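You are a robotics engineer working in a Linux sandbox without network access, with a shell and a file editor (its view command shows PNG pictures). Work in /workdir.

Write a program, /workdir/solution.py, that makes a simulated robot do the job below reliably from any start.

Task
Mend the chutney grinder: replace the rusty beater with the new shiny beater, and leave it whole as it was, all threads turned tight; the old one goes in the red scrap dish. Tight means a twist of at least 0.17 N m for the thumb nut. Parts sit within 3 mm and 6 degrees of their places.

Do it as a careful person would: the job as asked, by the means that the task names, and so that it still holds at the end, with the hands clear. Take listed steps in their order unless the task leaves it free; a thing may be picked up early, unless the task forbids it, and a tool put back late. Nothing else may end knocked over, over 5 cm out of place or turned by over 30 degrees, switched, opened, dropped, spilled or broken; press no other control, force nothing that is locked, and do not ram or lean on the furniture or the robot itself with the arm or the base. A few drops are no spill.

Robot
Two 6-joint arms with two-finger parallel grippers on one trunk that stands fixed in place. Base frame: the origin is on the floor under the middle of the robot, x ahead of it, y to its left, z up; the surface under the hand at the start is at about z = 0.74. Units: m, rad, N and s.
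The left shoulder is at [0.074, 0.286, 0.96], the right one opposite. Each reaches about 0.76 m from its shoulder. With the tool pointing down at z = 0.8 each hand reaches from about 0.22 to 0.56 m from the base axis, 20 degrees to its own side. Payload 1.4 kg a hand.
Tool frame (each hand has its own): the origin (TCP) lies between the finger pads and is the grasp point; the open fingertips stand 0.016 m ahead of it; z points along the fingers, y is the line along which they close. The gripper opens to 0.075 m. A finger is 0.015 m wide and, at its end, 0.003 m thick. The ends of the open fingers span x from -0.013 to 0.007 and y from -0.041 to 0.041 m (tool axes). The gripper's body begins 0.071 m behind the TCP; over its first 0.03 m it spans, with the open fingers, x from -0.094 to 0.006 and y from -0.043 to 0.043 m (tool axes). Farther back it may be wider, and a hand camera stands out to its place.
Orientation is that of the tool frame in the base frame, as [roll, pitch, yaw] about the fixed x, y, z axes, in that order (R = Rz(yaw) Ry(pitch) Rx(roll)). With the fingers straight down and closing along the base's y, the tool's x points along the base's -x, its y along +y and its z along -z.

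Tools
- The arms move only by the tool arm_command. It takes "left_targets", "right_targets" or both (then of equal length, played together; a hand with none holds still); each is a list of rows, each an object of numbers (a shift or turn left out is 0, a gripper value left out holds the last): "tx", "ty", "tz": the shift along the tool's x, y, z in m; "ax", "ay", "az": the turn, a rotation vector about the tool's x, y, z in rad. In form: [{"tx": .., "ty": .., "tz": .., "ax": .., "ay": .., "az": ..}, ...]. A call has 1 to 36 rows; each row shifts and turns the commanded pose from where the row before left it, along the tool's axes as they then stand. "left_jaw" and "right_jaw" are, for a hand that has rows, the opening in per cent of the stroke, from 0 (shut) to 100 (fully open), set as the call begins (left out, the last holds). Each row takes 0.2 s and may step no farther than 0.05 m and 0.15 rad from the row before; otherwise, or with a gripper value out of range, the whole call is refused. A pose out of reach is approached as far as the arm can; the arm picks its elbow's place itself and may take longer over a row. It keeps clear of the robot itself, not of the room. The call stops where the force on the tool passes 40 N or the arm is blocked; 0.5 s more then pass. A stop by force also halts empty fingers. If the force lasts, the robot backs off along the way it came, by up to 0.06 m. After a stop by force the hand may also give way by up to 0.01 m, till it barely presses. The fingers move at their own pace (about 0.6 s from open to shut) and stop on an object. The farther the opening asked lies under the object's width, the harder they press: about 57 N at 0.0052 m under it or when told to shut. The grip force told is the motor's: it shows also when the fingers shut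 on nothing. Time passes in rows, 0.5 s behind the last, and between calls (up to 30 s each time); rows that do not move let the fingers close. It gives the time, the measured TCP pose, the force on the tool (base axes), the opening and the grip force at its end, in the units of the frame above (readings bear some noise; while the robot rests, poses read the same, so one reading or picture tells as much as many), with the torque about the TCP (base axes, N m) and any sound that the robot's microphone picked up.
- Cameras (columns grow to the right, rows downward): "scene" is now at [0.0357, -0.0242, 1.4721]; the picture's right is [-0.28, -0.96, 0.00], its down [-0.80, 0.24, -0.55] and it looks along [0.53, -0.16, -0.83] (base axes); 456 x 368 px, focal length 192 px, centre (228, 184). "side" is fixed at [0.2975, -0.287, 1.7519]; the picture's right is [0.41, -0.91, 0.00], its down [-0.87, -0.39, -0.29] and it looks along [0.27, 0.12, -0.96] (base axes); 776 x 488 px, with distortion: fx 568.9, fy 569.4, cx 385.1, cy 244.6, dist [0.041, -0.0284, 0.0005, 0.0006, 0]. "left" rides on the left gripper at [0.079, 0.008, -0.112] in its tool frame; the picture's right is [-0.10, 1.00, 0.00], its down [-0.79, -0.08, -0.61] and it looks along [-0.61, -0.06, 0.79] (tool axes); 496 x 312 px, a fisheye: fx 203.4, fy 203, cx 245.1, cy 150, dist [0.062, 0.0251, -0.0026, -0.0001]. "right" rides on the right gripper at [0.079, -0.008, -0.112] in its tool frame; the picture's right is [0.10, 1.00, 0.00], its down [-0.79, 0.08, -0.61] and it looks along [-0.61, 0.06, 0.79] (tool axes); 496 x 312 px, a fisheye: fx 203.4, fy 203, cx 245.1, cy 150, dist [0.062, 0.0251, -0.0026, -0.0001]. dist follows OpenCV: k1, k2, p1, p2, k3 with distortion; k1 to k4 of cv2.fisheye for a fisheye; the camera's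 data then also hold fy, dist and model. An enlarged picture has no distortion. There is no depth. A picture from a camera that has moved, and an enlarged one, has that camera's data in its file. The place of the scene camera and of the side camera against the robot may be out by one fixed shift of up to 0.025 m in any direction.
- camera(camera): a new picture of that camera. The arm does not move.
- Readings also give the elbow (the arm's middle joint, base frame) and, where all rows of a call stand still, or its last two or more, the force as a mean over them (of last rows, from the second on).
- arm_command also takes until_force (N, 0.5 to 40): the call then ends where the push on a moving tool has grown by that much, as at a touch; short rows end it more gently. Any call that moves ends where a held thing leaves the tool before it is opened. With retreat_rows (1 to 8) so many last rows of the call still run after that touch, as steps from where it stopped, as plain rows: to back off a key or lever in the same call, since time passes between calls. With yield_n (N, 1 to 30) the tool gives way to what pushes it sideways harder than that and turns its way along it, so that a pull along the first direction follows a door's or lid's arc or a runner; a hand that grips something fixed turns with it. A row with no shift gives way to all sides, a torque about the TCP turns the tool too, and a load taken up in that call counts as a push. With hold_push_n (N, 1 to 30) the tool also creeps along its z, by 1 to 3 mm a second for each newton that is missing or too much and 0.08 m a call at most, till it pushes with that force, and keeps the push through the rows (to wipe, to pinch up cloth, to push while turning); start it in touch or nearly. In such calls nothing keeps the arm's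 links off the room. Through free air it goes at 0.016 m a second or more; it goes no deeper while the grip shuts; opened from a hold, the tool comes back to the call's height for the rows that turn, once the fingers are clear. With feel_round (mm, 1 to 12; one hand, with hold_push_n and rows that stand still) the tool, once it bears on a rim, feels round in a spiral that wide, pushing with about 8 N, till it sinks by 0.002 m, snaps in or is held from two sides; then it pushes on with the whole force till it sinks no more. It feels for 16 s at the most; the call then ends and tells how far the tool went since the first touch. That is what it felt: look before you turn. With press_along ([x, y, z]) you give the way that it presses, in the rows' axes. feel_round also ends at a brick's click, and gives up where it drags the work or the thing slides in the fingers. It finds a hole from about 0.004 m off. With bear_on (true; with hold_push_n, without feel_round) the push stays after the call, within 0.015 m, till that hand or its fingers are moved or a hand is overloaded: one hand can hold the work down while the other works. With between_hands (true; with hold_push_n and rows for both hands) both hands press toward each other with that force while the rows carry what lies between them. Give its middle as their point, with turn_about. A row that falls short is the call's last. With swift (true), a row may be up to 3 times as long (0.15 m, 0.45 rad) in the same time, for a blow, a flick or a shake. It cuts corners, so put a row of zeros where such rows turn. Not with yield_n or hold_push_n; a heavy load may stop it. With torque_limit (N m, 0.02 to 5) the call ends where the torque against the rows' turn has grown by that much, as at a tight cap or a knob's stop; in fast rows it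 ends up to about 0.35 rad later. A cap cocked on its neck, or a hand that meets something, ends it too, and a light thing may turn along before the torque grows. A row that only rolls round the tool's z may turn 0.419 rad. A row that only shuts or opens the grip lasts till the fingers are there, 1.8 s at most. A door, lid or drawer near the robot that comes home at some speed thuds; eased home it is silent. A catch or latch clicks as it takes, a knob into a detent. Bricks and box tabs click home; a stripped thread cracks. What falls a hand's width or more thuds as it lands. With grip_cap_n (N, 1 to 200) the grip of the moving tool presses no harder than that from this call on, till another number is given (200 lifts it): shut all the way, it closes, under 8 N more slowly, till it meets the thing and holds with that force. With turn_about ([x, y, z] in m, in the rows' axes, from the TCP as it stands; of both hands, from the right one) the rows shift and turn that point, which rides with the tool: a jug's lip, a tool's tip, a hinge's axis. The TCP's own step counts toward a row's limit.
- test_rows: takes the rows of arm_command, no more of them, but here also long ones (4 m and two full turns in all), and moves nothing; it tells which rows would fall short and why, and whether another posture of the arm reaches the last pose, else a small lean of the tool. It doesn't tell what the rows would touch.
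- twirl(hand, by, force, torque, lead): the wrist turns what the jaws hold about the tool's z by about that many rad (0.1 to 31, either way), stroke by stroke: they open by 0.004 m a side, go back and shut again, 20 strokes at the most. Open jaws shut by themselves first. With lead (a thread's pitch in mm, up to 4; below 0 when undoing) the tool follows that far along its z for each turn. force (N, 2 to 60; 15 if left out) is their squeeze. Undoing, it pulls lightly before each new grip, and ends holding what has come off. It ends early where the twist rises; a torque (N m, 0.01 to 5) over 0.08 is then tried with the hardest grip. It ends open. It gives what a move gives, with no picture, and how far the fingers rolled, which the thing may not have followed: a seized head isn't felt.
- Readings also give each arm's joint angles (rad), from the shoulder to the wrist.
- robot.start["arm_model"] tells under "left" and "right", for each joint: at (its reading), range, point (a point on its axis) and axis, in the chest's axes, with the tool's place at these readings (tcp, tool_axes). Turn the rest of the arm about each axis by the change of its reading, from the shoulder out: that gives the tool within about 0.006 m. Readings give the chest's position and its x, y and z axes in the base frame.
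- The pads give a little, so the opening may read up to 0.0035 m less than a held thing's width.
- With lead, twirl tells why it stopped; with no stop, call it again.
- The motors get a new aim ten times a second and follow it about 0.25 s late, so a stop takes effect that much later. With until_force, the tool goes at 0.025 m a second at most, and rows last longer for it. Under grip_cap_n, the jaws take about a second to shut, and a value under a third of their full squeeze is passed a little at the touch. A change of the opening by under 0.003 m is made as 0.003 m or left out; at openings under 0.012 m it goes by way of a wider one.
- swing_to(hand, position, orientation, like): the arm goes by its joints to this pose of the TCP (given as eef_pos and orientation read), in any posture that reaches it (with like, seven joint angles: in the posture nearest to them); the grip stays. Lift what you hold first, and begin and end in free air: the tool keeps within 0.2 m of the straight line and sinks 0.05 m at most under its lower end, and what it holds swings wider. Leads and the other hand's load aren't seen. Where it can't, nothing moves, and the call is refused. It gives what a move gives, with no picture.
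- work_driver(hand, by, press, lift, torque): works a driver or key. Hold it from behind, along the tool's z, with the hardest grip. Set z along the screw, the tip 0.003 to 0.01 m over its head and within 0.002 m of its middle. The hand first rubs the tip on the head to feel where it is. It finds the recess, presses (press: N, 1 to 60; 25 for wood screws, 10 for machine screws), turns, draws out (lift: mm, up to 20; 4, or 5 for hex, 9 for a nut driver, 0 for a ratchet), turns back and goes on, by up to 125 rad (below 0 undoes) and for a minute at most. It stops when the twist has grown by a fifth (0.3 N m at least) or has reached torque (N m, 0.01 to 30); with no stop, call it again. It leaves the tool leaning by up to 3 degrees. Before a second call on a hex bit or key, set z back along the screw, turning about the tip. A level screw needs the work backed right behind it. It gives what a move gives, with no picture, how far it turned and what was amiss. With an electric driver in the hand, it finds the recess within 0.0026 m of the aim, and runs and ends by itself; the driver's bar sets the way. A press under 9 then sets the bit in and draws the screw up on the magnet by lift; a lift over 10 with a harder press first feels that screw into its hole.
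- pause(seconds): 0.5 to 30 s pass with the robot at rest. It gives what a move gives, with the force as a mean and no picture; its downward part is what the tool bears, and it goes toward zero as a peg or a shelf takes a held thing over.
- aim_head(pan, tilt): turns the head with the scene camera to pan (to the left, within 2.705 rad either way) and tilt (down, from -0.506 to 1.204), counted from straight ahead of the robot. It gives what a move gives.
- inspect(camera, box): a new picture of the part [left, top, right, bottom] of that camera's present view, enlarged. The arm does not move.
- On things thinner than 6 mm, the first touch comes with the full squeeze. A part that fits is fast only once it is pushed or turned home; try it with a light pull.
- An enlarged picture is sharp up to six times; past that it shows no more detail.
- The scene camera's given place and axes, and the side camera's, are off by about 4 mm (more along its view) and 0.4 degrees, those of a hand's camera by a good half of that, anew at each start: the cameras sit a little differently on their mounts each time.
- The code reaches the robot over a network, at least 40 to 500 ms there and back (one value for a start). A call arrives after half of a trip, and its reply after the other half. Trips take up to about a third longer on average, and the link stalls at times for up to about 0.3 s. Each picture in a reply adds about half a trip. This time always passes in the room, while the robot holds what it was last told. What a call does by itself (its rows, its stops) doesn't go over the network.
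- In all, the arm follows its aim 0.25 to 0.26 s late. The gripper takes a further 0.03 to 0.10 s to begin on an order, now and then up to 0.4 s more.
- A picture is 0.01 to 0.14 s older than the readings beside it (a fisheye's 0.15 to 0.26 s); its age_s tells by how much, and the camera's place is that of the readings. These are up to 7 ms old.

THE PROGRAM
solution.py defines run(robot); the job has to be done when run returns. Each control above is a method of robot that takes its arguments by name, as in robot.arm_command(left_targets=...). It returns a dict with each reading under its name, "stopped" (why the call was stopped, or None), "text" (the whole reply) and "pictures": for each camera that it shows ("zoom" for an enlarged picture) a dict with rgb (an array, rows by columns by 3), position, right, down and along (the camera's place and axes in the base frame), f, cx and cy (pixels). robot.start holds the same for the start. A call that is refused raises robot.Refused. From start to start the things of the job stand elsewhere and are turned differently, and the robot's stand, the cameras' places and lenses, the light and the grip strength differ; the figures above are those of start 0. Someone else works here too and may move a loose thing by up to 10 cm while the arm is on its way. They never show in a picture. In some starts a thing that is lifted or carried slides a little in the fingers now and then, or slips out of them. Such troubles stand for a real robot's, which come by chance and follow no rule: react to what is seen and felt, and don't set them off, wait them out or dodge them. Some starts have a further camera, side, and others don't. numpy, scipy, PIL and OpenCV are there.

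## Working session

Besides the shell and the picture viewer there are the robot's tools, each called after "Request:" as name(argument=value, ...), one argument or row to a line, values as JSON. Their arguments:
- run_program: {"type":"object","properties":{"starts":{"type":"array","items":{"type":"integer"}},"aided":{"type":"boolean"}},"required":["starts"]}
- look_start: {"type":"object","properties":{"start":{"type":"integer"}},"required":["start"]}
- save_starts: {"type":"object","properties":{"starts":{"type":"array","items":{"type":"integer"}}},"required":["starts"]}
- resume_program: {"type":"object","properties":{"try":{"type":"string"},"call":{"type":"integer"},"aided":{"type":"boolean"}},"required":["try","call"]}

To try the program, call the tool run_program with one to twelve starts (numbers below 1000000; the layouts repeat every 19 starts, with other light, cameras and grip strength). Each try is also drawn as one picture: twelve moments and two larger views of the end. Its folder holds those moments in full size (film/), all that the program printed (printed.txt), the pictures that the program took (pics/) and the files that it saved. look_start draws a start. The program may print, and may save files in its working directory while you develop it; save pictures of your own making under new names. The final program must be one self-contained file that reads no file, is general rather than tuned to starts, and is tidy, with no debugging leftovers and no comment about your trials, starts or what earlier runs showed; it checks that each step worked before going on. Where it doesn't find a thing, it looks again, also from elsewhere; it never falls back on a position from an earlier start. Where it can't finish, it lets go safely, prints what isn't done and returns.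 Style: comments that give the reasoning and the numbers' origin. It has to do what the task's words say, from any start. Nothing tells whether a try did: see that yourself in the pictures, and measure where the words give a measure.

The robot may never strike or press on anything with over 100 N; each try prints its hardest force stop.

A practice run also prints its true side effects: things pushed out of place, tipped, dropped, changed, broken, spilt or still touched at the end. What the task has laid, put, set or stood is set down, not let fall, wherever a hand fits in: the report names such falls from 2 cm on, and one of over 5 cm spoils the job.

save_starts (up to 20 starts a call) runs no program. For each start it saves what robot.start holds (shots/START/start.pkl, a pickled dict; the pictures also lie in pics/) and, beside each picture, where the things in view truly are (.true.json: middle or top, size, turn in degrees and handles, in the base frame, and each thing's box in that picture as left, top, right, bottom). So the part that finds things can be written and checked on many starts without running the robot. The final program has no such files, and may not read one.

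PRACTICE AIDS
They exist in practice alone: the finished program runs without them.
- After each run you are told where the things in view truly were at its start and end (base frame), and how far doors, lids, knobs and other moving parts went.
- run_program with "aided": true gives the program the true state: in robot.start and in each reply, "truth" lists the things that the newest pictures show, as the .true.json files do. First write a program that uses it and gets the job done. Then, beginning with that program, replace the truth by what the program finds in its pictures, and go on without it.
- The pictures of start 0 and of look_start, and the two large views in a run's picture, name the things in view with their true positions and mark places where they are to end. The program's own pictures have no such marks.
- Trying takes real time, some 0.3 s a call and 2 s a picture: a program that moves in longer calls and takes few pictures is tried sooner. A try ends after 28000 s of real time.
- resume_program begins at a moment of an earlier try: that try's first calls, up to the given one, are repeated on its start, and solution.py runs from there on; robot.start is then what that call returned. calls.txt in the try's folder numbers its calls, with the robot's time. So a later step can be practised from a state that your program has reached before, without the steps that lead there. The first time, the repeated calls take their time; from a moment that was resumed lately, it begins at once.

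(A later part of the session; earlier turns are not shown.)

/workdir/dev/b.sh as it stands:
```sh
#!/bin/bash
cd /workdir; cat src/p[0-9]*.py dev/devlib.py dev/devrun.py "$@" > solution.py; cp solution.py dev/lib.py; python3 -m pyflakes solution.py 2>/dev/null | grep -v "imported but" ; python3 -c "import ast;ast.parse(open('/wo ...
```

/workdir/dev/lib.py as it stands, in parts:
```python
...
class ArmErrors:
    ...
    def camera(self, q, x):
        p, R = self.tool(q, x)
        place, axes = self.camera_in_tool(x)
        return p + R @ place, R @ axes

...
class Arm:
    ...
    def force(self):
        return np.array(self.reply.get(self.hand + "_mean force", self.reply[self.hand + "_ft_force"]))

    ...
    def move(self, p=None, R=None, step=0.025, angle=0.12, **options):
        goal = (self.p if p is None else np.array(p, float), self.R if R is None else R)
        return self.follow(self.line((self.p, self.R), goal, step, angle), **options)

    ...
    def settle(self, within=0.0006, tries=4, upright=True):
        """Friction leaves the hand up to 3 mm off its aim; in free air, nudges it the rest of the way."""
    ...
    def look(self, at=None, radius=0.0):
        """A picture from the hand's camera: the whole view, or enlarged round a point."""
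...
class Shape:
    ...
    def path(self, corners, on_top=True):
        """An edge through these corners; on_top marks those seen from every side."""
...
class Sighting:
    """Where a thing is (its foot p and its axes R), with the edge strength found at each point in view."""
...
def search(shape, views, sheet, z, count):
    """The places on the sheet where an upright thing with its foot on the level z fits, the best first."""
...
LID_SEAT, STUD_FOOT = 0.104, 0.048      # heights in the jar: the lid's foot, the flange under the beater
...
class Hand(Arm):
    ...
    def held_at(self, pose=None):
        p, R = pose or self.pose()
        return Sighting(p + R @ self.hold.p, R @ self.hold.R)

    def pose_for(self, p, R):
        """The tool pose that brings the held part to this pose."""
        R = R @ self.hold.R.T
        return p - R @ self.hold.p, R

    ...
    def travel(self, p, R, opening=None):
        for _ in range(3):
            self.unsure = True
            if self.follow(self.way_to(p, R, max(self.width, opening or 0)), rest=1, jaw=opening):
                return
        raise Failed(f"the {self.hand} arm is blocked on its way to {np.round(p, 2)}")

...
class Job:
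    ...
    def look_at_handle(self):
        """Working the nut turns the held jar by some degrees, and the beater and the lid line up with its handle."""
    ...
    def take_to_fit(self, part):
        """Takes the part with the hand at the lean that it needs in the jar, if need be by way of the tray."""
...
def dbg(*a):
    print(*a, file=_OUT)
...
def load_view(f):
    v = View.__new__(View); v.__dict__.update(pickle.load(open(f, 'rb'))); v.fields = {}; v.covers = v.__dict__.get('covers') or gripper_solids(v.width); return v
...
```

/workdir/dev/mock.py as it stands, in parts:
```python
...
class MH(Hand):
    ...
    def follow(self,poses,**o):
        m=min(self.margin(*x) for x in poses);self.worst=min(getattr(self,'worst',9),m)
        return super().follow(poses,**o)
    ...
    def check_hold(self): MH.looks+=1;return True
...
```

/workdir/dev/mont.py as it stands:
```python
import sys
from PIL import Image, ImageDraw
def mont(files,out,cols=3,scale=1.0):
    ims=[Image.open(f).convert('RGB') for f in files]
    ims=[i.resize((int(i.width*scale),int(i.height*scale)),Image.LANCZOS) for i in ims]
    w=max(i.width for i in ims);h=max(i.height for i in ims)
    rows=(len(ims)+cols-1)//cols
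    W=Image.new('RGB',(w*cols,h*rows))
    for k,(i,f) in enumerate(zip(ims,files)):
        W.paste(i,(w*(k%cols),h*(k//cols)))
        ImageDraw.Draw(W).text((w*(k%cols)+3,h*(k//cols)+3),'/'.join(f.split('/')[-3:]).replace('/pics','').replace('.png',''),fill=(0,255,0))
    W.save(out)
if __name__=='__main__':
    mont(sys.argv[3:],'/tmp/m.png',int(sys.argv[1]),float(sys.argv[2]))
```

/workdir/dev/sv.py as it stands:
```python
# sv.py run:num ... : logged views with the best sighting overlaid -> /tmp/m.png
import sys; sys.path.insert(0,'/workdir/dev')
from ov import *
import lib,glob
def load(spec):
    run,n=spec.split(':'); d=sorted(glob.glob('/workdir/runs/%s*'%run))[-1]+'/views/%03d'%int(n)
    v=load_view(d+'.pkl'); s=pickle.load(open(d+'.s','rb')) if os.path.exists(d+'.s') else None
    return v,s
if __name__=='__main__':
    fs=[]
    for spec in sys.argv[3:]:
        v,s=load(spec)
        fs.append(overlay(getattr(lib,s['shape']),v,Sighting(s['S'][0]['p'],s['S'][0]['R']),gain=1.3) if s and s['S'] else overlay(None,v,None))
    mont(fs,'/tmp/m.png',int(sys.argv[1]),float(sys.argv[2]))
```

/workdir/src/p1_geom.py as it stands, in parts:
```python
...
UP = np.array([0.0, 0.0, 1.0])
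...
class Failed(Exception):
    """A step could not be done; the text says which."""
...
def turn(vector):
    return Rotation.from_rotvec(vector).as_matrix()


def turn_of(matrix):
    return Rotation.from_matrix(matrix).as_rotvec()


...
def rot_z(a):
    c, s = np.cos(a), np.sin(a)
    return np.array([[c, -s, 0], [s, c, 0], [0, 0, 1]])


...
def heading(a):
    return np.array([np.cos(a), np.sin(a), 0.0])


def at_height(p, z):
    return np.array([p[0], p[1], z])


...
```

```bash
cd /workdir && cat > /tmp/lid2.py <<'EOF'
import sys,glob,re; sys.path.insert(0,'/workdir/dev')
from ov import *
def vec(s): return np.array(s.split(),float)
for d in sorted(sum((glob.glob('/workdir/runs/%s*'%r) for r in sys.argv[1:]),[])):
    L=open(d+'/out.txt').read().split('\n')
    try: a=[i for i,l in enumerate(L) if l.startswith('STEP 12')][0]
    except IndexError: continue
    idx=[i for i in range(a,len(L)) if re.match(r'S r v\d+ lid\*',L[i])]
    k=max(k for k in range(idx[0]) if re.match(r'S r v\d+ thumb nut ',L[k]))
    n=int(re.match(r'S r v(\d+)',L[k])[1]); nut=pickle.load(open(d+'/views/%03d.s'%n,'rb'))['S'][0]['p']
    kj=[k for k in range(a,idx[0]) if re.match(r'S r v\d+ jar ',L[k])]
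    jp=None
    if kj: jp=pickle.load(open(d+'/views/%03d.s'%int(re.match(r'S r v(\d+)',L[kj[-1]])[1]),'rb'))['S'][0]['p']
    for i in idx[:3]:
        j=next((k for k in range(i,len(L)) if ' n14 ' in L[k]),None)
        if j is None: continue
        ok=any('snap' in l for l in L[j:j+6])
        n=int(re.match(r'S r v(\d+)',L[i])[1]); v=load_view(d+'/views/%03d.pkl'%n); S=pickle.load(open(d+'/views/%03d.s'%n,'rb'))['S'][0]
        T=v.truth; t=T.get('chutney jar lid'); J=T.get('chutney jar')
        if not t or not J: print(d[-10:],'no truth'); continue
        R=S['R']; foot=np.array(t['centre'])-R@(0.017,0,0.02)
        y=np.radians(J['yaw']); jf=np.array(J['centre'])-0.023*heading(y)
        if 'thumb nut' in T: jf=(jf+np.array(T['thumb nut']['centre']))/2
        B=rot_z(y)[:,[1,0,2]]
        el=(S['p']-foot); ej=at_height(nut-jf,0)
        print(d[-11:],'OK  ' if ok else 'FAIL','true aim err (side,tab)',((ej-el)@B*1e3).round(1)[:2],'lid z err %.1f'%(el[2]*1e3),'tilt about side/tab',np.degrees(turn_of(R@rot_z(-Sighting(S['p'],R).yaw))@B).round(1)[:2],t['tilt'],'jar-nut',None if jp is None else ((jp-nut)@B*1e3).round(1)[:2], 'jar tilt',J['tilt'])
EOF
python3 /tmp/lid2.py 046 045 043
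```

```text
043_start10 OK   true aim err (side,tab) [ 1.5 -1.5] lid z err 0.9 tilt about side/tab [ 0.3 -6.6] 6 jar-nut None jar tilt 0
043_start11 FAIL true aim err (side,tab) [ 2. -0.] lid z err 1.6 tilt about side/tab [-0.1 -6.7] 7 jar-nut None jar tilt 0
043_start11 FAIL true aim err (side,tab) [1.7 0.2] lid z err 1.4 tilt about side/tab [ 2.2 -5.5] 6 jar-nut None jar tilt 0
043_start11 OK   true aim err (side,tab) [ 1.7 -0.4] lid z err 1.4 tilt about side/tab [ 1.2 -6.5] 6 jar-nut None jar tilt 0
043_start12 OK   true aim err (side,tab) [ 2.3 -1.6] lid z err 2.5 tilt about side/tab [ 0.2 -6.5] 6 jar-nut None jar tilt 0
043_start13 OK   true aim err (side,tab) [ 1.7 -0.7] lid z err 0.8 tilt about side/tab [ 0.3 -6.5] 7 jar-nut None jar tilt 0
043_start14 OK   true aim err (side,tab) [-0.1  0.5] lid z err 1.4 tilt about side/tab [ 0.4 -7.2] 7 jar-nut None jar tilt 0
043_start15 OK   true aim err (side,tab) [ 1.5 -3.2] lid z err 1.2 tilt about side/tab [ 0.6 -6.7] 7 jar-nut None jar tilt 0
043_start16 OK   true aim err (side,tab) [ 2.8 -0.5] lid z err 2.2 tilt about side/tab [ 0.5 -6.9] 7 jar-nut None jar tilt 0
043_start17 OK   true aim err (side,tab) [0.2 0.8] lid z err 1.3 tilt about side/tab [-0.7 -6.9] 7 jar-nut None jar tilt 0
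/043_start6 OK   true aim err (side,tab) [ 0.4 -0.3] lid z err 1.3 tilt about side/tab [-0.4 -6.3] 6 jar-nut None jar tilt 0
/043_start7 OK   true aim err (side,tab) [ 1.2 -0.1] lid z err 0.8 tilt about side/tab [ 0.2 -6.8] 7 jar-nut None jar tilt 0
/043_start8 OK   true aim err (side,tab) [ 0.8 -0.9] lid z err 1.9 tilt about side/tab [ 0.4 -6.9] 7 jar-nut None jar tilt 0
/043_start9 OK   true aim err (side,tab) [ 1.2 -0.7] lid z err 0.6 tilt about side/tab [ 0.2 -6.8] 7 jar-nut None jar tilt 0
045_start22 OK   true aim err (side,tab) [ 0.9 -0.6] lid z err 1.0 tilt about side/tab [-0.2 -6.8] 7 jar-nut None jar tilt 0
045_start23 OK   true aim err (side,tab) [0.8 0. ] lid z err 1.9 tilt about side/tab [-0.2 -6.8] 7 jar-nut None jar tilt 0
045_start26 OK   true aim err (side,tab) [0.2 1.1] lid z err 1.6 tilt about side/tab [-0.3 -6.8] 7 jar-nut None jar tilt 0
045_start30 FAIL true aim err (side,tab) [1.2 0.6] lid z err 1.7 tilt about side/tab [-0.2 -6.9] 7 jar-nut None jar tilt 0
045_start30 OK   true aim err (side,tab) [1.6 0.5] lid z err 2.2 tilt about side/tab [ 2.3 -5.3] 6 jar-nut None jar tilt 0
045_start31 OK   true aim err (side,tab) [ 0.8 -1.6] lid z err 1.8 tilt about side/tab [ 0.6 -7.2] 7 jar-nut None jar tilt 0
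045_start32 OK   true aim err (side,tab) [ 0.5 -0.5] lid z err 1.2 tilt about side/tab [-0.1 -6.7] 7 jar-nut None jar tilt 0
045_start33 OK   true aim err (side,tab) [1.4 0.2] lid z err 2.1 tilt about side/tab [ 0.6 -6.8] 7 jar-nut None jar tilt 0
045_start34 OK   true aim err (side,tab) [ 1.3 -0.3] lid z err -0.1 tilt about side/tab [ 0.2 -7.4] 7 jar-nut None jar tilt 0
045_start35 OK   true aim err (side,tab) [ 1.6 -0.1] lid z err 1.5 tilt about side/tab [-0.  -6.9] 7 jar-nut None jar tilt 0
045_start36 OK   true aim err (side,tab) [0.4 0.3] lid z err 2.3 tilt about side/tab [ 0.1 -7. ] 7 jar-nut None jar tilt 0
045_start38 OK   true aim err (side,tab) [1.4 0.6] lid z err 1.6 tilt about side/tab [-0.2 -7.3] 7 jar-nut None jar tilt 0
045_start39 OK   true aim err (side,tab) [ 1.4 -0.6] lid z err 2.2 tilt about side/tab [-0.1 -6.9] 7 jar-nut None jar tilt 0
046_start41 OK   true aim err (side,tab) [ 0.9 -1.4] lid z err 0.9 tilt about side/tab [-0.1 -6.7] 7 jar-nut [-0.5  0.3] jar tilt 0
046_start42 OK   true aim err (side,tab) [1.2 0.2] lid z err 1.7 tilt about side/tab [ 0.1 -7. ] 7 jar-nut [-0.6  0.3] jar tilt 0
046_start43 OK   true aim err (side,tab) [-0.1  0.4] lid z err 1.3 tilt about side/tab [ 0.4 -6.6] 6 jar-nut [-0.2 -0.4] jar tilt 0
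046_start44 OK   true aim err (side,tab) [0.7 0.1] lid z err 0.6 tilt about side/tab [ 0.8 -7. ] 6 jar-nut [-0.4 -0.3] jar tilt 0
046_start45 OK   true aim err (side,tab) [ 1.  -0.8] lid z err 1.2 tilt about side/tab [ 0.3 -6.7] 7 jar-nut [-0.5 -0.4] jar tilt 0
046_start46 FAIL true aim err (side,tab) [ 1.5 -1.1] lid z err 1.8 tilt about side/tab [-0.3 -6.2] 6 jar-nut [-0.   0.8] jar tilt 0
046_start46 FAIL true aim err (side,tab) [0.3 0.5] lid z err 2.2 tilt about side/tab [ 1.9 -5.1] 5 jar-nut [-0.   0.8] jar tilt 0
046_start46 OK   true aim err (side,tab) [0.8 0.4] lid z err 1.6 tilt about side/tab [ 0.3 -6.7] 6 jar-nut [-0.   0.8] jar tilt 0
046_start47 FAIL true aim err (side,tab) [ 1.1 -0.6] lid z err 1.6 tilt about side/tab [-0.5 -7. ] 7 jar-nut [-0.9  1.5] jar tilt 0
046_start47 FAIL true aim err (side,tab) [ 1.2 -0.6] lid z err 2.2 tilt about side/tab [ 2.2 -5.1] 5 jar-nut [-0.9  1.5] jar tilt 0
046_start47 FAIL true aim err (side,tab) [ 0.8 -1.3] lid z err 1.4 tilt about side/tab [ 0.7 -6.1] 6 jar-nut [-0.9  1.5] jar tilt 0
046_start48 OK   true aim err (side,tab) [0.9 1.2] lid z err 2.2 tilt about side/tab [-0.2 -6.5] 7 jar-nut [-0.3 -1.1] jar tilt 0
046_start49 OK   true aim err (side,tab) [1.3 0. ] lid z err 1.9 tilt about side/tab [ 2.3 -6.3] 7 jar-nut [-0.7  0.4] jar tilt 0
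046_start50 OK   true aim err (side,tab) [ 0.5 -0.2] lid z err 0.8 tilt about side/tab [ 0.  -6.9] 7 jar-nut [-0.9  0.9] jar tilt 0
046_start51 OK   true aim err (side,tab) [ 1.9 -2.1] lid z err 1.5 tilt about side/tab [ 0.4 -6.9] 7 jar-nut [-0.2  0.4] jar tilt 0
```

```bash
cd /workdir && grep "^STEP 12" runs/046_start47/out.txt; python3 - <<'EOF'
import re
t=float(re.search(r'STEP 12 .* t(\S+)',open('/workdir/runs/046_start47/out.txt').read())[1])
for l in open('/workdir/runs/046_start47/calls.txt'):
    m=re.findall(r'\d+\.\d+',l)
    if m and any(abs(float(x)-t)<4 for x in m[:1]): print(l[:150].rstrip())
EOF
head -3 runs/046_start47/calls.txt | cut -c1-200; ls runs/046_start47/pics | head -5; ls dev/stop.txt dev/resume.txt
```

```text
STEP 12 shut the lid t922.1 cpu 88
395 919.4 s arm_command
396 920.9 s arm_command
397 922.1 s arm_command
398 922.6 s inspect
399 924.1 s swing_to
1 1.0 s swing_to
2 3.0 s arm_command
3 4.2 s swing_to
000_left.json
000_left.png
000_right.json
000_right.png
000_scene.jsonls: cannot access 'dev/stop.txt': No such file or directory
ls: cannot access 'dev/resume.txt': No such file or directory
```

```bash
cd /workdir && echo /workdir/runs/046_start47/state_12.pkl > dev/resume.txt && cat > dev/e20.py <<'EOF'


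def before_step(job, i):
    if i != 12: return
    hand, bench, lid, jar = job.right, job.bench, job.bench.lid, job.bench.jar
    robot = hand.robot
    job.look_at_handle()
    job.take_to_fit(lid)
    seat0, R = bench.stud.at.p.copy(), rot_z(jar.at.yaw)
    side, tab = R[:, 1], R[:, 0]
    seat = seat0.copy()

    def tilted(tilt, short, up, lat=0.0):
        edge, tip = seat + 0.056 * side, turn(np.cross(UP, side) * tilt)
        return hand.pose_for(edge + tip @ (seat - edge) - short * side + lat * tab + up * UP, tip @ R)

    def tell(label, left=False):
        T = {t['name']: t for t in robot.camera(camera='right').get('truth', [])}
        L, J = T.get('chutney jar lid'), T.get('chutney jar')
        h = hand.held_at()
        y = np.radians(J['yaw']); jf = np.array(J['centre']) - 0.023 * heading(y)
        foot = np.array(L['centre']) - h.R @ (0.017, 0, 0.02)
        dbg('X', label, 'lid-jar(side,tab)', ((foot - jf) @ np.c_[side, tab] * 1e3).round(1), 'lid z %.1f' % ((L['centre'][2] - 0.864) * 1e3), 'tilt', L['tilt'], 'yaw', L['yaw'], '| jar', J['centre'], J['yaw'], J['tilt'])
        if left:
            job.left.look(at_height(seat, 0.85), 0.075)

    def trial(name, height=0.001, ds=0.0, dt=0.0, over=0.004, verbose=False, wiggle=0.0, check=False):
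        seat[:] = seat0 + ds * side + dt * tab
        seat[2] = jar.at.p[2] + LID_SEAT + height
        hand.travel(*tilted(0.12, 0.006, 0.025))
        if check: hand.check_hold()
        hand.move(*tilted(0.12, 0.006, 0.02))
        hand.settle(0.001)
        hand.move(*tilted(0.12, 0.006, 0.003), step=0.005)
        if verbose: tell('down', True)
        hand.move(*tilted(0.12, -over, 0.003), step=0.003, rest=2)
        if verbose: tell('slid', True)
        if verbose:
            hand.follow([tilted(tilt, -over, 0.0006 + 0.02 * tilt) for tilt in np.linspace(0.11, 0.06, 6)], rest=2)
            tell('half', True)
            hand.follow([tilted(tilt, -over, 0.0006 + 0.02 * tilt) for tilt in np.linspace(0.05, 0.0, 6)], rest=2)
            tell('level', True)
        else:
            hand.follow([tilted(tilt, -over, 0.0006 + 0.02 * tilt) for tilt in np.linspace(0.11, 0, 12)], rest=2)
        z = lambda: (hand.held_at().p[2] - jar.at.p[2] - LID_SEAT) * 1e3
        out = ['%.1f/%.0f' % (z(), hand.force[2])]
        hand.move(*tilted(0, -over / 2, -0.002 - height), step=0.002, rest=2)
        out.append('%.1f/%.0f' % (z(), hand.force[2])); stuck = z() > 3.0
        tell('pressed', verbose)
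        if stuck:
            for r in (0.003, 0.005):
                hand.follow([tilted(0, -r * np.cos(a), -height, r * np.sin(a)) for a in np.linspace(0, 2 * np.pi, 13)], rest=2)
                hand.move(*tilted(0, 0, -0.002 - height), step=0.002, rest=2)
                out.append('wiggle%.0f %.1f/%.0f' % (r * 1e3, z(), hand.force[2]))
                if z() < 3: break
            tell('wiggled')
        dbg('RESULT', name, 'h%.0f ds%.0f dt%.0f over%.0f' % (height * 1e3, ds * 1e3, dt * 1e3, over * 1e3), 'STUCK' if stuck else 'in', out, hand.heard)
        hand.move(*tilted(0, 0, 0.025), step=0.005)
        return stuck

    trial('v', verbose=True, check=True)
    trial('v', verbose=True, check=True)
    for over in (0.004, 0.002, 0.0):
        for dt in (0, 0.002, -0.002):
            trial('a', dt=dt, over=over, check=dt == 0)
    for height in (-0.001, -0.002):
        for over in (0.004, 0.001):
            trial('b', height=height, over=over, check=over == 0.004)
    raise Failed('end of experiment')
EOF
dev/b.sh dev/e20.py
```

```text
(no output)
```

Request:
resume_program(
  try="046_start47",
  call=398,
  aided=true,
)

```text
start 47: the program ran to its end; ended at 1365 s after 246 calls; force stops 0; side effects: none; picture: runs/047_start47/film.png
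truly, at the start (base frame, m): chutney jar middle [0.411, -0.027, 0.795], turned -22.0 degrees; shiny beater middle [0.643, -0.168, 0.749], turned 109.0 degrees; thumb nut middle [0.39, -0.018, 0.827], turned -22.0 degrees; chutney jar lid middle [0.406, -0.025, 0.864], turned -22.0 degrees; rusty beater middle [0.39, -0.018, 0.799], turned -22.0 degrees; scrap dish top [0.746, -0.33, 0.744], turned -19.0 degrees; brass tray middle [0.448, -0.333, 0.748], turned -90.0 degrees; filter lid middle [0.373, 0.262, 0.753], turned -90.0 degrees; filter pot middle [0.473, 0.257, 0.775], turned -90.0 degrees; pressing disc middle [0.378, 0.362, 0.769], turned -90.0 degrees; pierced cup middle [0.473, 0.362, 0.773], turned -90.0 degrees
truly, at the end (base frame, m): chutney jar middle [0.399, -0.078, 0.795], turned 133.0 degrees; shiny beater middle [0.416, -0.094, 0.799], turned 134.0 degrees; sealing collar middle [0.416, -0.094, 0.813], turned 107.0 degrees; thumb nut middle [0.415, -0.094, 0.827], turned -138.0 degrees; chutney jar lid middle [0.432, -0.357, 0.764], turned 171.0 degrees; rusty beater middle [0.752, -0.33, 0.753], turned 90.0 degrees; scrap dish top [0.746, -0.33, 0.744], turned -19.0 degrees; pressing disc middle [0.378, 0.362, 0.769], turned -90.0 degrees; filter lid middle [0.373, 0.262, 0.753], turned -90.0 degrees; brass tray middle [0.448, -0.333, 0.748], turned -90.0 degrees; filter pot middle [0.473, 0.257, 0.775], turned -90.0 degrees; pierced cup middle [0.473, 0.362, 0.773], turned -90.0 degrees; red gift box right inner wall middle [0.443, 0.568, 0.741], turned to 0.0 degrees (shut 90.0, open 0.0); red gift box right wall top middle [0.443, 0.605, 0.741], turned to 0.0 degrees (shut 90.0, open 0.0); red gift box right front ear middle [0.354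, 0.655, 0.741], turned to -0.0 degrees (shut 90.0, open 0.0)
truly, parts that move: red gift box right inner wall turns from 90 (shut) to 0 (open) degrees: 0 at the start, 0 to 0 on the way, 0 at the end; red gift box right wall top turns from 90 (shut) to 0 (open) degrees: 0 at the start, 0 to 0 on the way, 0 at the end; red gift box right front ear turns from 90 (shut) to 0 (open) degrees: -0 at the start, -0 to -0 on the way, -0 at the end; red gift box right outer wall turns from 90 (shut) to 0 (open) degrees: -0 at the start, -0 to -0 on the way, -0 at the end
failed at shut the lid File "solution.py", line 2132, in run
    try: globals().get("before_step", lambda *a: 0)(job, i); job.attempt(step)
         ~~~~~~~~~~~~~~~~~~~~~~~~~~~~~~~~~~~~~~~~~~^^^^^^^^
  File "solution.py", line 2204, in before_step
    raise Failed('end of experiment')
<run_path>.Failed: end of experiment
```

```bash
cd /workdir; grep -E "^(X|RESULT|S r|  view .* l)" runs/047_start47/out.txt | sed 's/fit \[\([0-9.]*\)[^]]*\]/f\1/; s/  */ /g; s/\[ /[/g' | cut -c1-170
```

```text
S r v1 jar [0.4129 -0.0875 0.7415] y134 t0.5 f0.7 dguess [-0.1 1.7 -0.4] dtrue [-2.8 6.4 2. ] y1 t0
S r v2 lid [0.4483 -0.3697 0.7448] y-173 t0.1 f0.93 dguess [-0.1 -0.5 0.8] dtrue [-0.6 6.2 0.8] y0 t0
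S r v3 lid* [0.4169 -0.0873 0.8787] y134 t7.0 f0.76 dguess [0.7 -1.1 0.5] dtrue [-0.9 8. 1.7] y0 t7
X down lid-jar(side,tab) [-4.1 -2.4] lid z 12.0 tilt 7 yaw 134.0 | jar [0.4, -0.077, 0.795] 134.0 0
 view 4 l
X slid lid-jar(side,tab) [1.5 -1.1] lid z 10.0 tilt 7 yaw 134.0 | jar [0.4, -0.077, 0.795] 134.0 0
 view 5 l
X half lid-jar(side,tab) [1.8 -1.7] lid z 8.0 tilt 4 yaw 134.0 | jar [0.4, -0.077, 0.795] 134.0 0
 view 6 l
X level lid-jar(side,tab) [2.2 -2.6] lid z 6.0 tilt 1 yaw 134.0 | jar [0.4, -0.077, 0.795] 134.0 0
 view 7 l
X pressed lid-jar(side,tab) [1.6 -1.8] lid z 6.0 tilt 1 yaw 134.0 | jar [0.4, -0.077, 0.795] 134.0 0
 view 8 l
X wiggled lid-jar(side,tab) [2.5 -2.6] lid z 6.0 tilt 1 yaw 134.0 | jar [0.4, -0.077, 0.795] 134.0 0
RESULT v h1 ds0 dt0 over4 STUCK ['5.6/4', '4.6/9', 'wiggle3 4.2/9', 'wiggle5 4.1/10'] 
S r v9 lid* [0.4174 -0.0872 0.8788] y134 t6.3 f0.75 dguess [0.5 -0.7 -0.3] dtrue [-0.4 7. 1.8] y0 t6
X down lid-jar(side,tab) [-4.7 -1.9] lid z 13.0 tilt 7 yaw 134.0 | jar [0.4, -0.077, 0.795] 134.0 0
 view 10 l
X slid lid-jar(side,tab) [1.6 -1.2] lid z 9.0 tilt 7 yaw 133.0 | jar [0.4, -0.077, 0.795] 134.0 0
 view 11 l
X half lid-jar(side,tab) [1.8 -1.9] lid z 8.0 tilt 5 yaw 133.0 | jar [0.4, -0.077, 0.795] 134.0 0
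 view 12 l
X level lid-jar(side,tab) [2.3 -2.5] lid z 6.0 tilt 1 yaw 134.0 | jar [0.4, -0.077, 0.795] 134.0 0
 view 13 l
X pressed lid-jar(side,tab) [2.4 -2.5] lid z 6.0 tilt 1 yaw 134.0 | jar [0.4, -0.077, 0.795] 134.0 0
 view 14 l
X wiggled lid-jar(side,tab) [2.6 -2.5] lid z 6.0 tilt 0 yaw 133.0 | jar [0.4, -0.077, 0.795] 134.0 0
RESULT v h1 ds0 dt0 over4 STUCK ['5.3/6', '4.6/11', 'wiggle3 4.2/11', 'wiggle5 4.5/11'] 
S r v15 lid* [0.4167 -0.0875 0.8773] y134 t6.5 f0.76 dguess [0.9 -0.5 -0.3] dtrue [-0.1 6.8 2.3] y0 t6
X pressed lid-jar(side,tab) [2.4 -2.6] lid z 6.0 tilt 1 yaw 133.0 | jar [0.4, -0.077, 0.795] 134.0 0
X wiggled lid-jar(side,tab) [2. -1.9] lid z 6.0 tilt 1 yaw 133.0 | jar [0.4, -0.077, 0.795] 134.0 0
RESULT a h1 ds0 dt0 over4 STUCK ['5.4/5', '4.6/11', 'wiggle3 4.4/10', 'wiggle5 4.4/10'] 
X pressed lid-jar(side,tab) [0.2 1.2] lid z 2.0 tilt 1 yaw 134.0 | jar [0.4, -0.078, 0.796] 134.0 0
RESULT a h1 ds0 dt2 over4 in ['2.6/-0', '1.1/4'] 
X pressed lid-jar(side,tab) [2.4 -2.5] lid z 7.0 tilt 1 yaw 134.0 | jar [0.4, -0.077, 0.795] 134.0 0
X wiggled lid-jar(side,tab) [2.6 -2.4] lid z 6.0 tilt 0 yaw 134.0 | jar [0.4, -0.077, 0.795] 134.0 0
RESULT a h1 ds0 dt-2 over4 STUCK ['6.1/6', '5.1/10', 'wiggle3 4.4/11', 'wiggle5 4.6/11'] 
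S r v16 lid* [0.417 -0.0871 0.8784] y134 t6.2 f0.76 dguess [0.6 -0.5 0. ] dtrue [-0.6 7.4 2.4] y1 t6
X pressed lid-jar(side,tab) [1.8 -3.3] lid z 6.0 tilt 1 yaw 134.0 | jar [0.4, -0.077, 0.795] 134.0 0
X wiggled lid-jar(side,tab) [1. -4.1] lid z 5.0 tilt 1 yaw 134.0 | jar [0.4, -0.077, 0.795] 134.0 0
RESULT a h1 ds0 dt0 over2 STUCK ['5.5/3', '4.6/11', 'wiggle3 4.4/8', 'wiggle5 4.6/8'] 
X pressed lid-jar(side,tab) [1.1 0.3] lid z 2.0 tilt 1 yaw 134.0 | jar [0.4, -0.077, 0.795] 134.0 0
RESULT a h1 ds0 dt2 over2 in ['2.1/-1', '1.3/4'] 
X pressed lid-jar(side,tab) [0.3 -4.5] lid z 6.0 tilt 1 yaw 134.0 | jar [0.399, -0.077, 0.795] 134.0 0
X wiggled lid-jar(side,tab) [0.3 -4.5] lid z 6.0 tilt 1 yaw 134.0 | jar [0.399, -0.077, 0.795] 134.0 0
RESULT a h1 ds0 dt-2 over2 STUCK ['5.4/6', '4.6/13', 'wiggle3 4.3/12', 'wiggle5 4.5/11'] 
S r v17 lid* [0.4171 -0.0876 0.8786] y134 t6.7 f0.74 dguess [0.8 -0.6 -0. ] dtrue [-0.7 6.6 2.6] y0 t6
X pressed lid-jar(side,tab) [-0.2 0.5] lid z 1.0 tilt 0 yaw 134.0 | jar [0.4, -0.078, 0.796] 134.0 0
RESULT a h1 ds0 dt0 over0 in ['1.5/-1', '0.2/8'] 
X pressed lid-jar(side,tab) [0.5 1.1] lid z 1.0 tilt 0 yaw 133.0 | jar [0.4, -0.078, 0.795] 134.0 0
RESULT a h1 ds0 dt2 over0 in ['1.4/-0', '0.3/8'] 
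X pressed lid-jar(side,tab) [0.4 -4.6] lid z 6.0 tilt 1 yaw 133.0 | jar [0.4, -0.077, 0.795] 134.0 0
X wiggled lid-jar(side,tab) [0.3 -4.6] lid z 6.0 tilt 1 yaw 134.0 | jar [0.399, -0.077, 0.795] 134.0 0
RESULT a h1 ds0 dt-2 over0 STUCK ['5.3/6', '4.8/13', 'wiggle3 4.5/11', 'wiggle5 4.2/11'] 
S r v18 lid* [0.417 -0.0876 0.8766] y134 t6.6 f0.74 dguess [0.9 -0.4 -0.2] dtrue [-0.8 6.6 2.6] y0 t6
X pressed lid-jar(side,tab) [0.2 -0.1] lid z 2.0 tilt 1 yaw 134.0 | jar [0.399, -0.078, 0.796] 134.0 0
RESULT b h-1 ds0 dt0 over4 in ['2.1/2', '1.4/2'] 
X pressed lid-jar(side,tab) [-0.3 0.5] lid z 2.0 tilt 1 yaw 134.0 | jar [0.399, -0.078, 0.796] 134.0 0
RESULT b h-1 ds0 dt0 over1 in ['1.3/2', '0.5/5'] 
S r v19 lid* [0.4175 -0.0865 0.8757] y134 t6.5 f0.76 dguess [0.5 -0.4 0. ] dtrue [-1.1 8. 1.7] y1 t6
X pressed lid-jar(side,tab) [-0.1 -0. ] lid z 3.0 tilt 2 yaw 134.0 | jar [0.399, -0.078, 0.796] 133.0 0
RESULT b h-2 ds0 dt0 over4 in ['1.9/4', '1.5/4'] 
X pressed lid-jar(side,tab) [-0.7 -0.9] lid z 2.0 tilt 1 yaw 134.0 | jar [0.399, -0.078, 0.795] 133.0 0
RESULT b h-2 ds0 dt0 over1 in ['1.0/4', '1.0/4'] 
S r v20 lid* [0.4473 -0.3542 0.7691] y172 t0.3 f0.92 dguess [0. -0.3 -0.2] dtrue [-0.5 5.4 1.1] y1 t1
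S r v21 tray [0.4473 -0.3279 0.7416] y0 t0.0 f0.91 dguess [-1.1 0.6 1.6] dtrue [-0.7 5.1 1.6] y-90 t0
```

```bash
cd /workdir && python3 dev/sv.py 3 0.9 047:4 047:5 047:6 047:7 047:8 047:14
```

```text
(no output)
```

View /tmp/m.png

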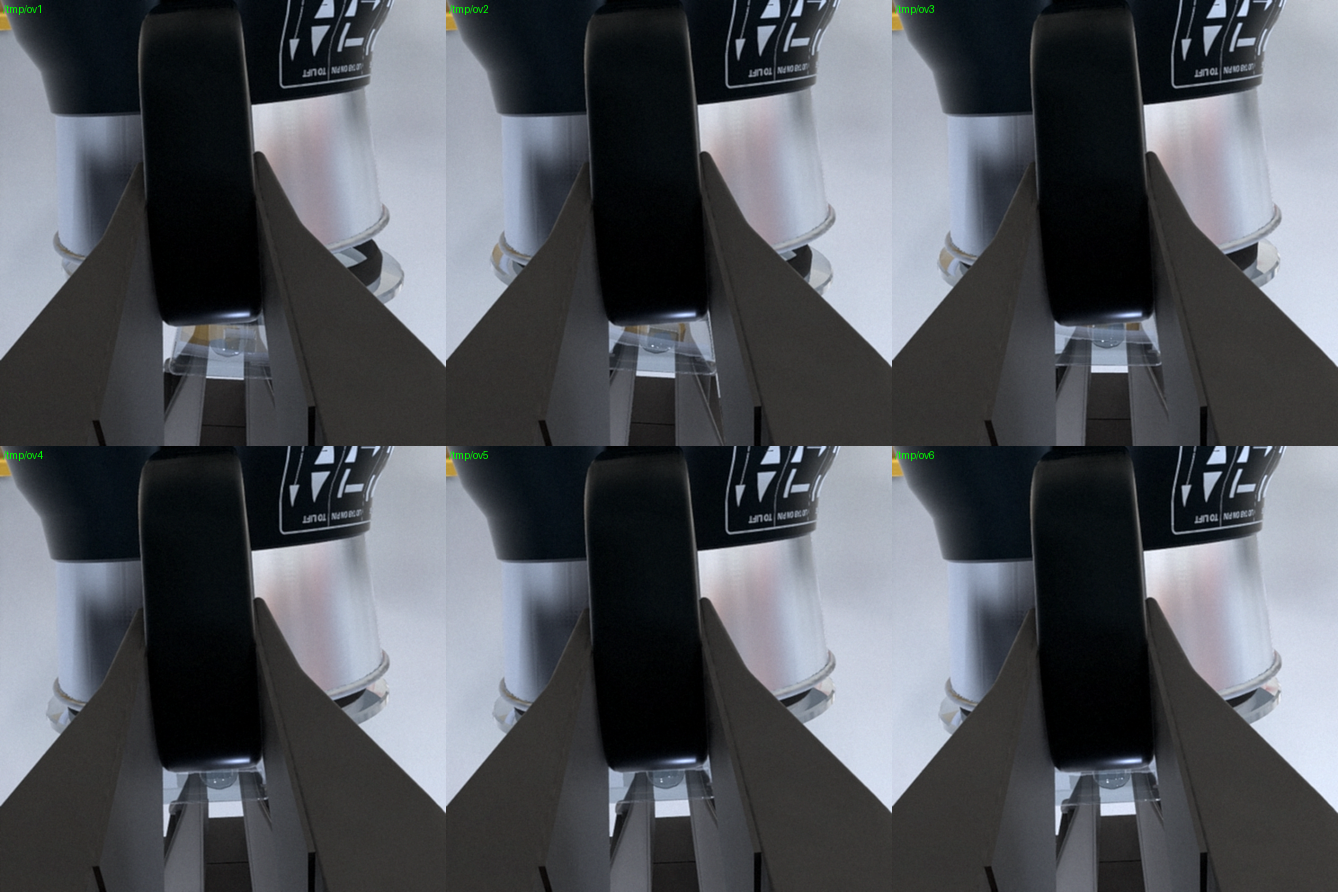

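```bash
cd /workdir && ls -l --time-style=full-iso runs/047_start47/views/{001,009,015,016,017,018,019,020}.pkl | awk '{print $7,$9}'; awk '/^RESULT a h1 ds0 dt-2 over0/,/^RESULT b h-2 ds0 dt0 over4/' runs/047_start47/out.txt | sed 's/fit \[\([0-9.]*\)[^]]*\]/f\1/; s/  */ /g; s/\[ /[/g' | grep -v swing | cut -c1-150 | tail -22
```

```text
12:37:39.134731299 runs/047_start47/views/001.pkl
12:40:22.074570693 runs/047_start47/views/009.pkl
12:42:04.162932772 runs/047_start47/views/015.pkl
12:45:06.407706583 runs/047_start47/views/016.pkl
12:47:58.795915575 runs/047_start47/views/017.pkl
12:50:11.204729411 runs/047_start47/views/018.pkl
12:51:37.490667127 runs/047_start47/views/019.pkl
12:53:13.067372989 runs/047_start47/views/020.pkl
 . r t1280.3 n6 [0.4139 -0.0897 0.9046] e [-0.7 0.1 -1.9] [0.2 0.1 0.2] F [0.7 -0.3 -2.7] T [0.03 -0.02 0.02] w 0.0133 g 57.8 
 . r t1283.6 n6 [0.4152 -0.0903 0.9128] e [-0.4 -1.2 -0.3] [-0.4 0.1 -0.1] F [2.9 1.9 0. ] T [-0.06 0. -0.05] w 0.0133 g 57.7 
 . r t1284.8 n1 [0.4156 -0.0904 0.9088] e [0.1 -1.3 0.8] [-0.2 0. -0.2] F [0.9 1.2 0.5] T [-0.05 0.05 -0.03] w 0.0133 g 58.1 
 . r t1286.1 n2 [0.4152 -0.0892 0.9086] e [-0.3 -0.2 0.6] [-0.2 0. -0. ] F [-2.1 -1.2 0.4] T [-0.01 0.04 0. ] w 0.0133 g 57.5 
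 . r t1287.8 n4 [0.4157 -0.0897 0.8913] e [0.2 -0.7 0.2] [-0.2 -0.1 -0. ] F [-0.1 0.2 1. ] T [-0.05 0.06 -0.01] w 0.0133 g 57.8 
 . r t1289.7 n5 [0.4115 -0.093 0.8899] e [1. 0.9 -1.2] [-0.4 0.1 -0.3] F [4.4 2.5 -0.5] T [-0.04 0.01 -0.02] w 0.0133 g 58.2 
 . r t1293.4 n14 [0.413 -0.0886 0.8838] e [-1. 2. 1.6] [0.8 0.1 0. ] F [-4.1 -1.8 1.7] T [-0.04 0.06 0.03] w 0.0133 g 57.6 
 . r t1295.0 n3 [0.413 -0.0882 0.883 ] e [-1.3 2. 2.5] [0.6 0.2 0.2] F [-3.4 -2.1 4.7] T [-0.27 0.11 0.02] w 0.0133 g 57.7 
X pressed lid-jar(side,tab) [-0.3 0.5] lid z 2.0 tilt 1 yaw 134.0 | jar [0.399, -0.078, 0.796] 134.0 0
RESULT b h-1 ds0 dt0 over1 in ['1.3/2', '0.5/5'] 
 . r t1297.8 n6 [0.4141 -0.0886 0.9033] e [-0.6 1.2 -3.3] [0.4 0.3 0. ] F [0. -0.8 -2.9] T [0.04 -0.04 -0.05] w 0.0133 g 57.6 
 . r t1301.2 n6 [0.4155 -0.0895 0.9121] e [-0.1 -0.5 0.1] [-0.5 0. -0.4] F [0.2 -0.3 0. ] T [-0.02 0.03 -0.04] w 0.0133 g 58.1 
 view 19 r
S r v19 lid* [0.4175 -0.0865 0.8757] y134 t6.5 f0.76 dguess [0.5 -0.4 0. ] dtrue [-1.1 8. 1.7] y1 t6
 . r t1303.1 n1 [0.4151 -0.0903 0.9065] e [-0.3 -0.9 -0.6] [-0.6 0.2 -0.2] F [-4.5 -1.3 -1.6] T [0.01 0.01 0. ] w 0.0133 g 58.2 
 . r t1304.5 n2 [0.4156 -0.0897 0.9078] e [0.2 -0.3 0.7] [-0.5 0. -0.2] F [-3.7 -1.9 -1.1] T [0. 0. -0.03] w 0.0133 g 58.5 
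 . r t1306.2 n4 [0.4147 -0.0897 0.891 ] e [-0.8 -0.4 0.9] [-0.5 -0.1 -0.2] F [1.8 1.8 0.3] T [-0.03 -0.01 0.02] w 0.0133 g 58.1 
 . r t1308.4 n6 [0.4109 -0.094 0.8899] e [2.6 2.3 -0.3] [0.2 -0.4 -0.6] F [4.6 2.8 1.1] T [-0.07 0.1 -0.02] w 0.0133 g 57.3 
 . r t1312.2 n14 [0.4129 -0.0899 0.8845] e [1.2 3.1 3.2] [1.4 -0.1 -0. ] F [0.5 0.6 4.3] T [-0.18 0.23 0.03] w 0.0133 g 57.8 
 . r t1314.0 n4 [0.4132 -0.0896 0.8841] e [0. 2. 3.5] [1.3 0. -0. ] F [-3.6 -1.5 3.6] T [-0.16 0.13 0.04] w 0.0133 g 57.9 
X pressed lid-jar(side,tab) [-0.1 -0. ] lid z 3.0 tilt 2 yaw 134.0 | jar [0.399, -0.078, 0.796] 133.0 0
RESULT b h-2 ds0 dt0 over4 in ['1.9/4', '1.5/4'] 
```

```bash
cd /workdir && python3 - <<'EOF'
s=open('dev/e20.py').read()
a=s.index("        if stuck:\n");b=s.index("        dbg('RESULT'")
s=s[:a]+'''        if stuck:
            hand.move(*tilted(0, -over / 2, -0.007 - height), step=0.002, rest=2)
            T = hand.torque
            out.append('%.1f/%.0f r%s' % (z(), hand.force[2], (np.array([-T[1], T[0], 0]) / max(hand.force[2], 3) * 1e3 @ np.c_[side, tab]).round()))
'''+s[b:]
s=s.replace("        tell('pressed', verbose)\n","        if stuck: tell('pressed', verbose)\n")
a=s.index("    trial('v', verbose=True");b=s.index("    raise Failed('end")
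s=s[:a]+'''    for height, over in ((-0.001, 0.002), (-0.002, 0.0), (-0.003, 0.002)):
        for k, (ds, dt) in enumerate(((0, -3), (0, 3), (3, 0), (-3, 0), (2, -2), (-2, -2), (2, 2), (-2, 2), (0, -1.5), (0, 4.5))):
            trial('a', height=height, over=over, ds=ds * 1e-3, dt=dt * 1e-3, check=k % 2 == 0)
'''+s[b:]
open('dev/e21.py','w').write(s)
EOF
dev/b.sh dev/e21.py
```

```text
(no output)
```

Request:
resume_program(
  try="046_start47",
  call=398,
  aided=true,
)

```text
start 47: the program ran to its end; ended at 1537 s after 338 calls; force stops 0; side effects: none; picture: runs/048_start47/film.png
truly, at the start (base frame, m): chutney jar middle [0.411, -0.027, 0.795], turned -22.0 degrees; shiny beater middle [0.643, -0.168, 0.749], turned 109.0 degrees; thumb nut middle [0.39, -0.018, 0.827], turned -22.0 degrees; chutney jar lid middle [0.406, -0.025, 0.864], turned -22.0 degrees; rusty beater middle [0.39, -0.018, 0.799], turned -22.0 degrees; scrap dish top [0.746, -0.33, 0.744], turned -19.0 degrees; brass tray middle [0.448, -0.333, 0.748], turned -90.0 degrees; filter lid middle [0.373, 0.262, 0.753], turned -90.0 degrees; filter pot middle [0.473, 0.257, 0.775], turned -90.0 degrees; pressing disc middle [0.378, 0.362, 0.769], turned -90.0 degrees; pierced cup middle [0.473, 0.362, 0.773], turned -90.0 degrees
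truly, at the end (base frame, m): chutney jar middle [0.399, -0.078, 0.795], turned 133.0 degrees; shiny beater middle [0.416, -0.095, 0.799], turned 134.0 degrees; sealing collar middle [0.415, -0.095, 0.813], turned 107.0 degrees; thumb nut middle [0.415, -0.095, 0.827], turned -138.0 degrees; chutney jar lid middle [0.433, -0.357, 0.764], turned 172.0 degrees; rusty beater middle [0.752, -0.33, 0.753], turned 90.0 degrees; scrap dish top [0.746, -0.33, 0.744], turned -19.0 degrees; pressing disc middle [0.378, 0.362, 0.769], turned -90.0 degrees; filter lid middle [0.373, 0.262, 0.753], turned -90.0 degrees; brass tray middle [0.448, -0.333, 0.748], turned -90.0 degrees; filter pot middle [0.473, 0.257, 0.775], turned -90.0 degrees; pierced cup middle [0.473, 0.362, 0.773], turned -90.0 degrees; red gift box right inner wall middle [0.443, 0.568, 0.741], turned to 0.0 degrees (shut 90.0, open 0.0); red gift box right wall top middle [0.443, 0.605, 0.741], turned to 0.0 degrees (shut 90.0, open 0.0); red gift box right front ear middle [0.354, 0.655, 0.741], turned to -0.0 degrees (shut 90.0, open 0.0)
truly, parts that move: red gift box right inner wall turns from 90 (shut) to 0 (open) degrees: 0 at the start, 0 to 0 on the way, 0 at the end; red gift box right wall top turns from 90 (shut) to 0 (open) degrees: 0 at the start, 0 to 0 on the way, 0 at the end; red gift box right front ear turns from 90 (shut) to 0 (open) degrees: -0 at the start, -0 to -0 on the way, -0 at the end
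failed at shut the lid File "solution.py", line 2132, in run
    try: globals().get("before_step", lambda *a: 0)(job, i); job.attempt(step)
         ~~~~~~~~~~~~~~~~~~~~~~~~~~~~~~~~~~~~~~~~~~^^^^^^^^
  File "solution.py", line 2196, in before_step
    raise Failed('end of experiment')
<run_path>.Failed: end of experiment
```

```bash
cd /workdir; grep -E "^(X|RESULT)" runs/048_start47/out.txt | sed 's/  */ /g; s/\[ /[/g' | cut -c1-120
```

```text
X pressed lid-jar(side,tab) [-1.4 -4.5] lid z 7.0 tilt 1 yaw 134.0 | jar [0.4, -0.077, 0.796] 134.0 0
RESULT a h-1 ds0 dt-3 over2 STUCK ['5.8/6', '5.3/11', '3.7/19 r[24. -38.]'] 
RESULT a h-1 ds0 dt3 over2 in ['1.3/4', '0.8/5'] 
RESULT a h-1 ds3 dt0 over2 in ['2.4/3', '1.4/4'] 
X pressed lid-jar(side,tab) [-1.2 -3.1] lid z 6.0 tilt 1 yaw 134.0 | jar [0.4, -0.077, 0.795] 134.0 0
RESULT a h-1 ds-3 dt0 over2 STUCK ['4.6/7', '4.2/10', '2.9/18 r[-9. -42.]'] 
RESULT a h-1 ds2 dt-2 over2 in ['1.9/-0', '1.6/2'] 
X pressed lid-jar(side,tab) [-1.8 -3.9] lid z 7.0 tilt 0 yaw 134.0 | jar [0.4, -0.077, 0.795] 134.0 0
RESULT a h-1 ds-2 dt-2 over2 STUCK ['5.2/7', '5.1/8', '3.3/18 r[-12. -38.]'] 
RESULT a h-1 ds2 dt2 over2 in ['1.6/1', '1.2/2'] 
RESULT a h-1 ds-2 dt2 over2 in ['0.7/2', '0.3/5'] 
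RESULT a h-1 ds0 dt-2 over2 in ['1.9/0', '1.0/2'] 
RESULT a h-1 ds0 dt5 over2 in ['1.5/3', '1.2/4'] 
X pressed lid-jar(side,tab) [-3.1 -3.1] lid z 6.0 tilt 1 yaw 134.0 | jar [0.399, -0.078, 0.795] 133.0 0
RESULT a h-2 ds0 dt-3 over0 STUCK ['4.3/11', '4.2/11', '3.0/19 r[-1. -40.]'] 
RESULT a h-2 ds0 dt3 over0 in ['1.0/3', '0.9/4'] 
RESULT a h-2 ds3 dt0 over0 in ['1.6/2', '1.3/5'] 
X pressed lid-jar(side,tab) [-3.7 -3.9] lid z 6.0 tilt 1 yaw 134.0 | jar [0.399, -0.078, 0.795] 133.0 0
RESULT a h-2 ds-3 dt0 over0 STUCK ['4.4/11', '4.4/11', '3.1/18 r[-8. -44.]'] 
RESULT a h-2 ds2 dt-2 over0 in ['1.7/1', '1.4/4'] 
X pressed lid-jar(side,tab) [-3.7 -3.8] lid z 7.0 tilt 1 yaw 134.0 | jar [0.399, -0.078, 0.795] 133.0 0
RESULT a h-2 ds-2 dt-2 over0 STUCK ['4.8/10', '4.7/10', '3.4/18 r[-6. -36.]'] 
RESULT a h-2 ds2 dt2 over0 in ['1.0/3', '0.8/5'] 
RESULT a h-2 ds-2 dt2 over0 in ['0.4/3', '0.3/4'] 
X pressed lid-jar(side,tab) [-2.3 -2.3] lid z 6.0 tilt 1 yaw 133.0 | jar [0.399, -0.078, 0.795] 133.0 0
RESULT a h-2 ds0 dt-2 over0 STUCK ['4.3/9', '4.3/10', '3.0/16 r[-7. -41.]'] 
RESULT a h-2 ds0 dt5 over0 in ['1.0/4', '0.9/7'] 
X pressed lid-jar(side,tab) [-4.7 -4.4] lid z 7.0 tilt 2 yaw 134.0 | jar [0.399, -0.078, 0.795] 133.0 0
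RESULT a h-3 ds0 dt-3 over2 STUCK ['5.0/11', '4.9/11', '3.3/20 r[9. -44.]'] 
RESULT a h-3 ds0 dt3 over2 in ['1.0/4', '1.1/4'] 
RESULT a h-3 ds3 dt0 over2 in ['1.2/4', '1.2/4'] 
X pressed lid-jar(side,tab) [-5.3 -2.4] lid z 7.0 tilt 2 yaw 134.0 | jar [0.399, -0.078, 0.795] 133.0 0
RESULT a h-3 ds-3 dt0 over2 STUCK ['4.4/12', '4.5/10', '3.5/19 r[-2. -44.]'] 
RESULT a h-3 ds2 dt-2 over2 in ['1.1/6', '1.2/4'] 
X pressed lid-jar(side,tab) [-2.2 -2.2] lid z 7.0 tilt 1 yaw 134.0 | jar [0.399, -0.078, 0.795] 133.0 0
RESULT a h-3 ds-2 dt-2 over2 STUCK ['5.1/8', '5.3/7', '4.0/17 r[-6. -42.]'] 
RESULT a h-3 ds2 dt2 over2 in ['1.8/3', '1.5/3'] 
X pressed lid-jar(side,tab) [-7.5 -0.2] lid z 6.0 tilt 2 yaw 134.0 | jar [0.399, -0.078, 0.795] 133.0 0
RESULT a h-3 ds-2 dt2 over2 STUCK ['3.9/11', '4.1/9', '2.8/18 r[-14. -25.]'] 
X pressed lid-jar(side,tab) [-1.7 -3. ] lid z 6.0 tilt 1 yaw 134.0 | jar [0.399, -0.078, 0.795] 133.0 0
RESULT a h-3 ds0 dt-2 over2 STUCK ['4.3/11', '4.4/10', '2.6/21 r[7. -42.]'] 
RESULT a h-3 ds0 dt5 over2 in ['1.4/4', '1.3/3'] 
```

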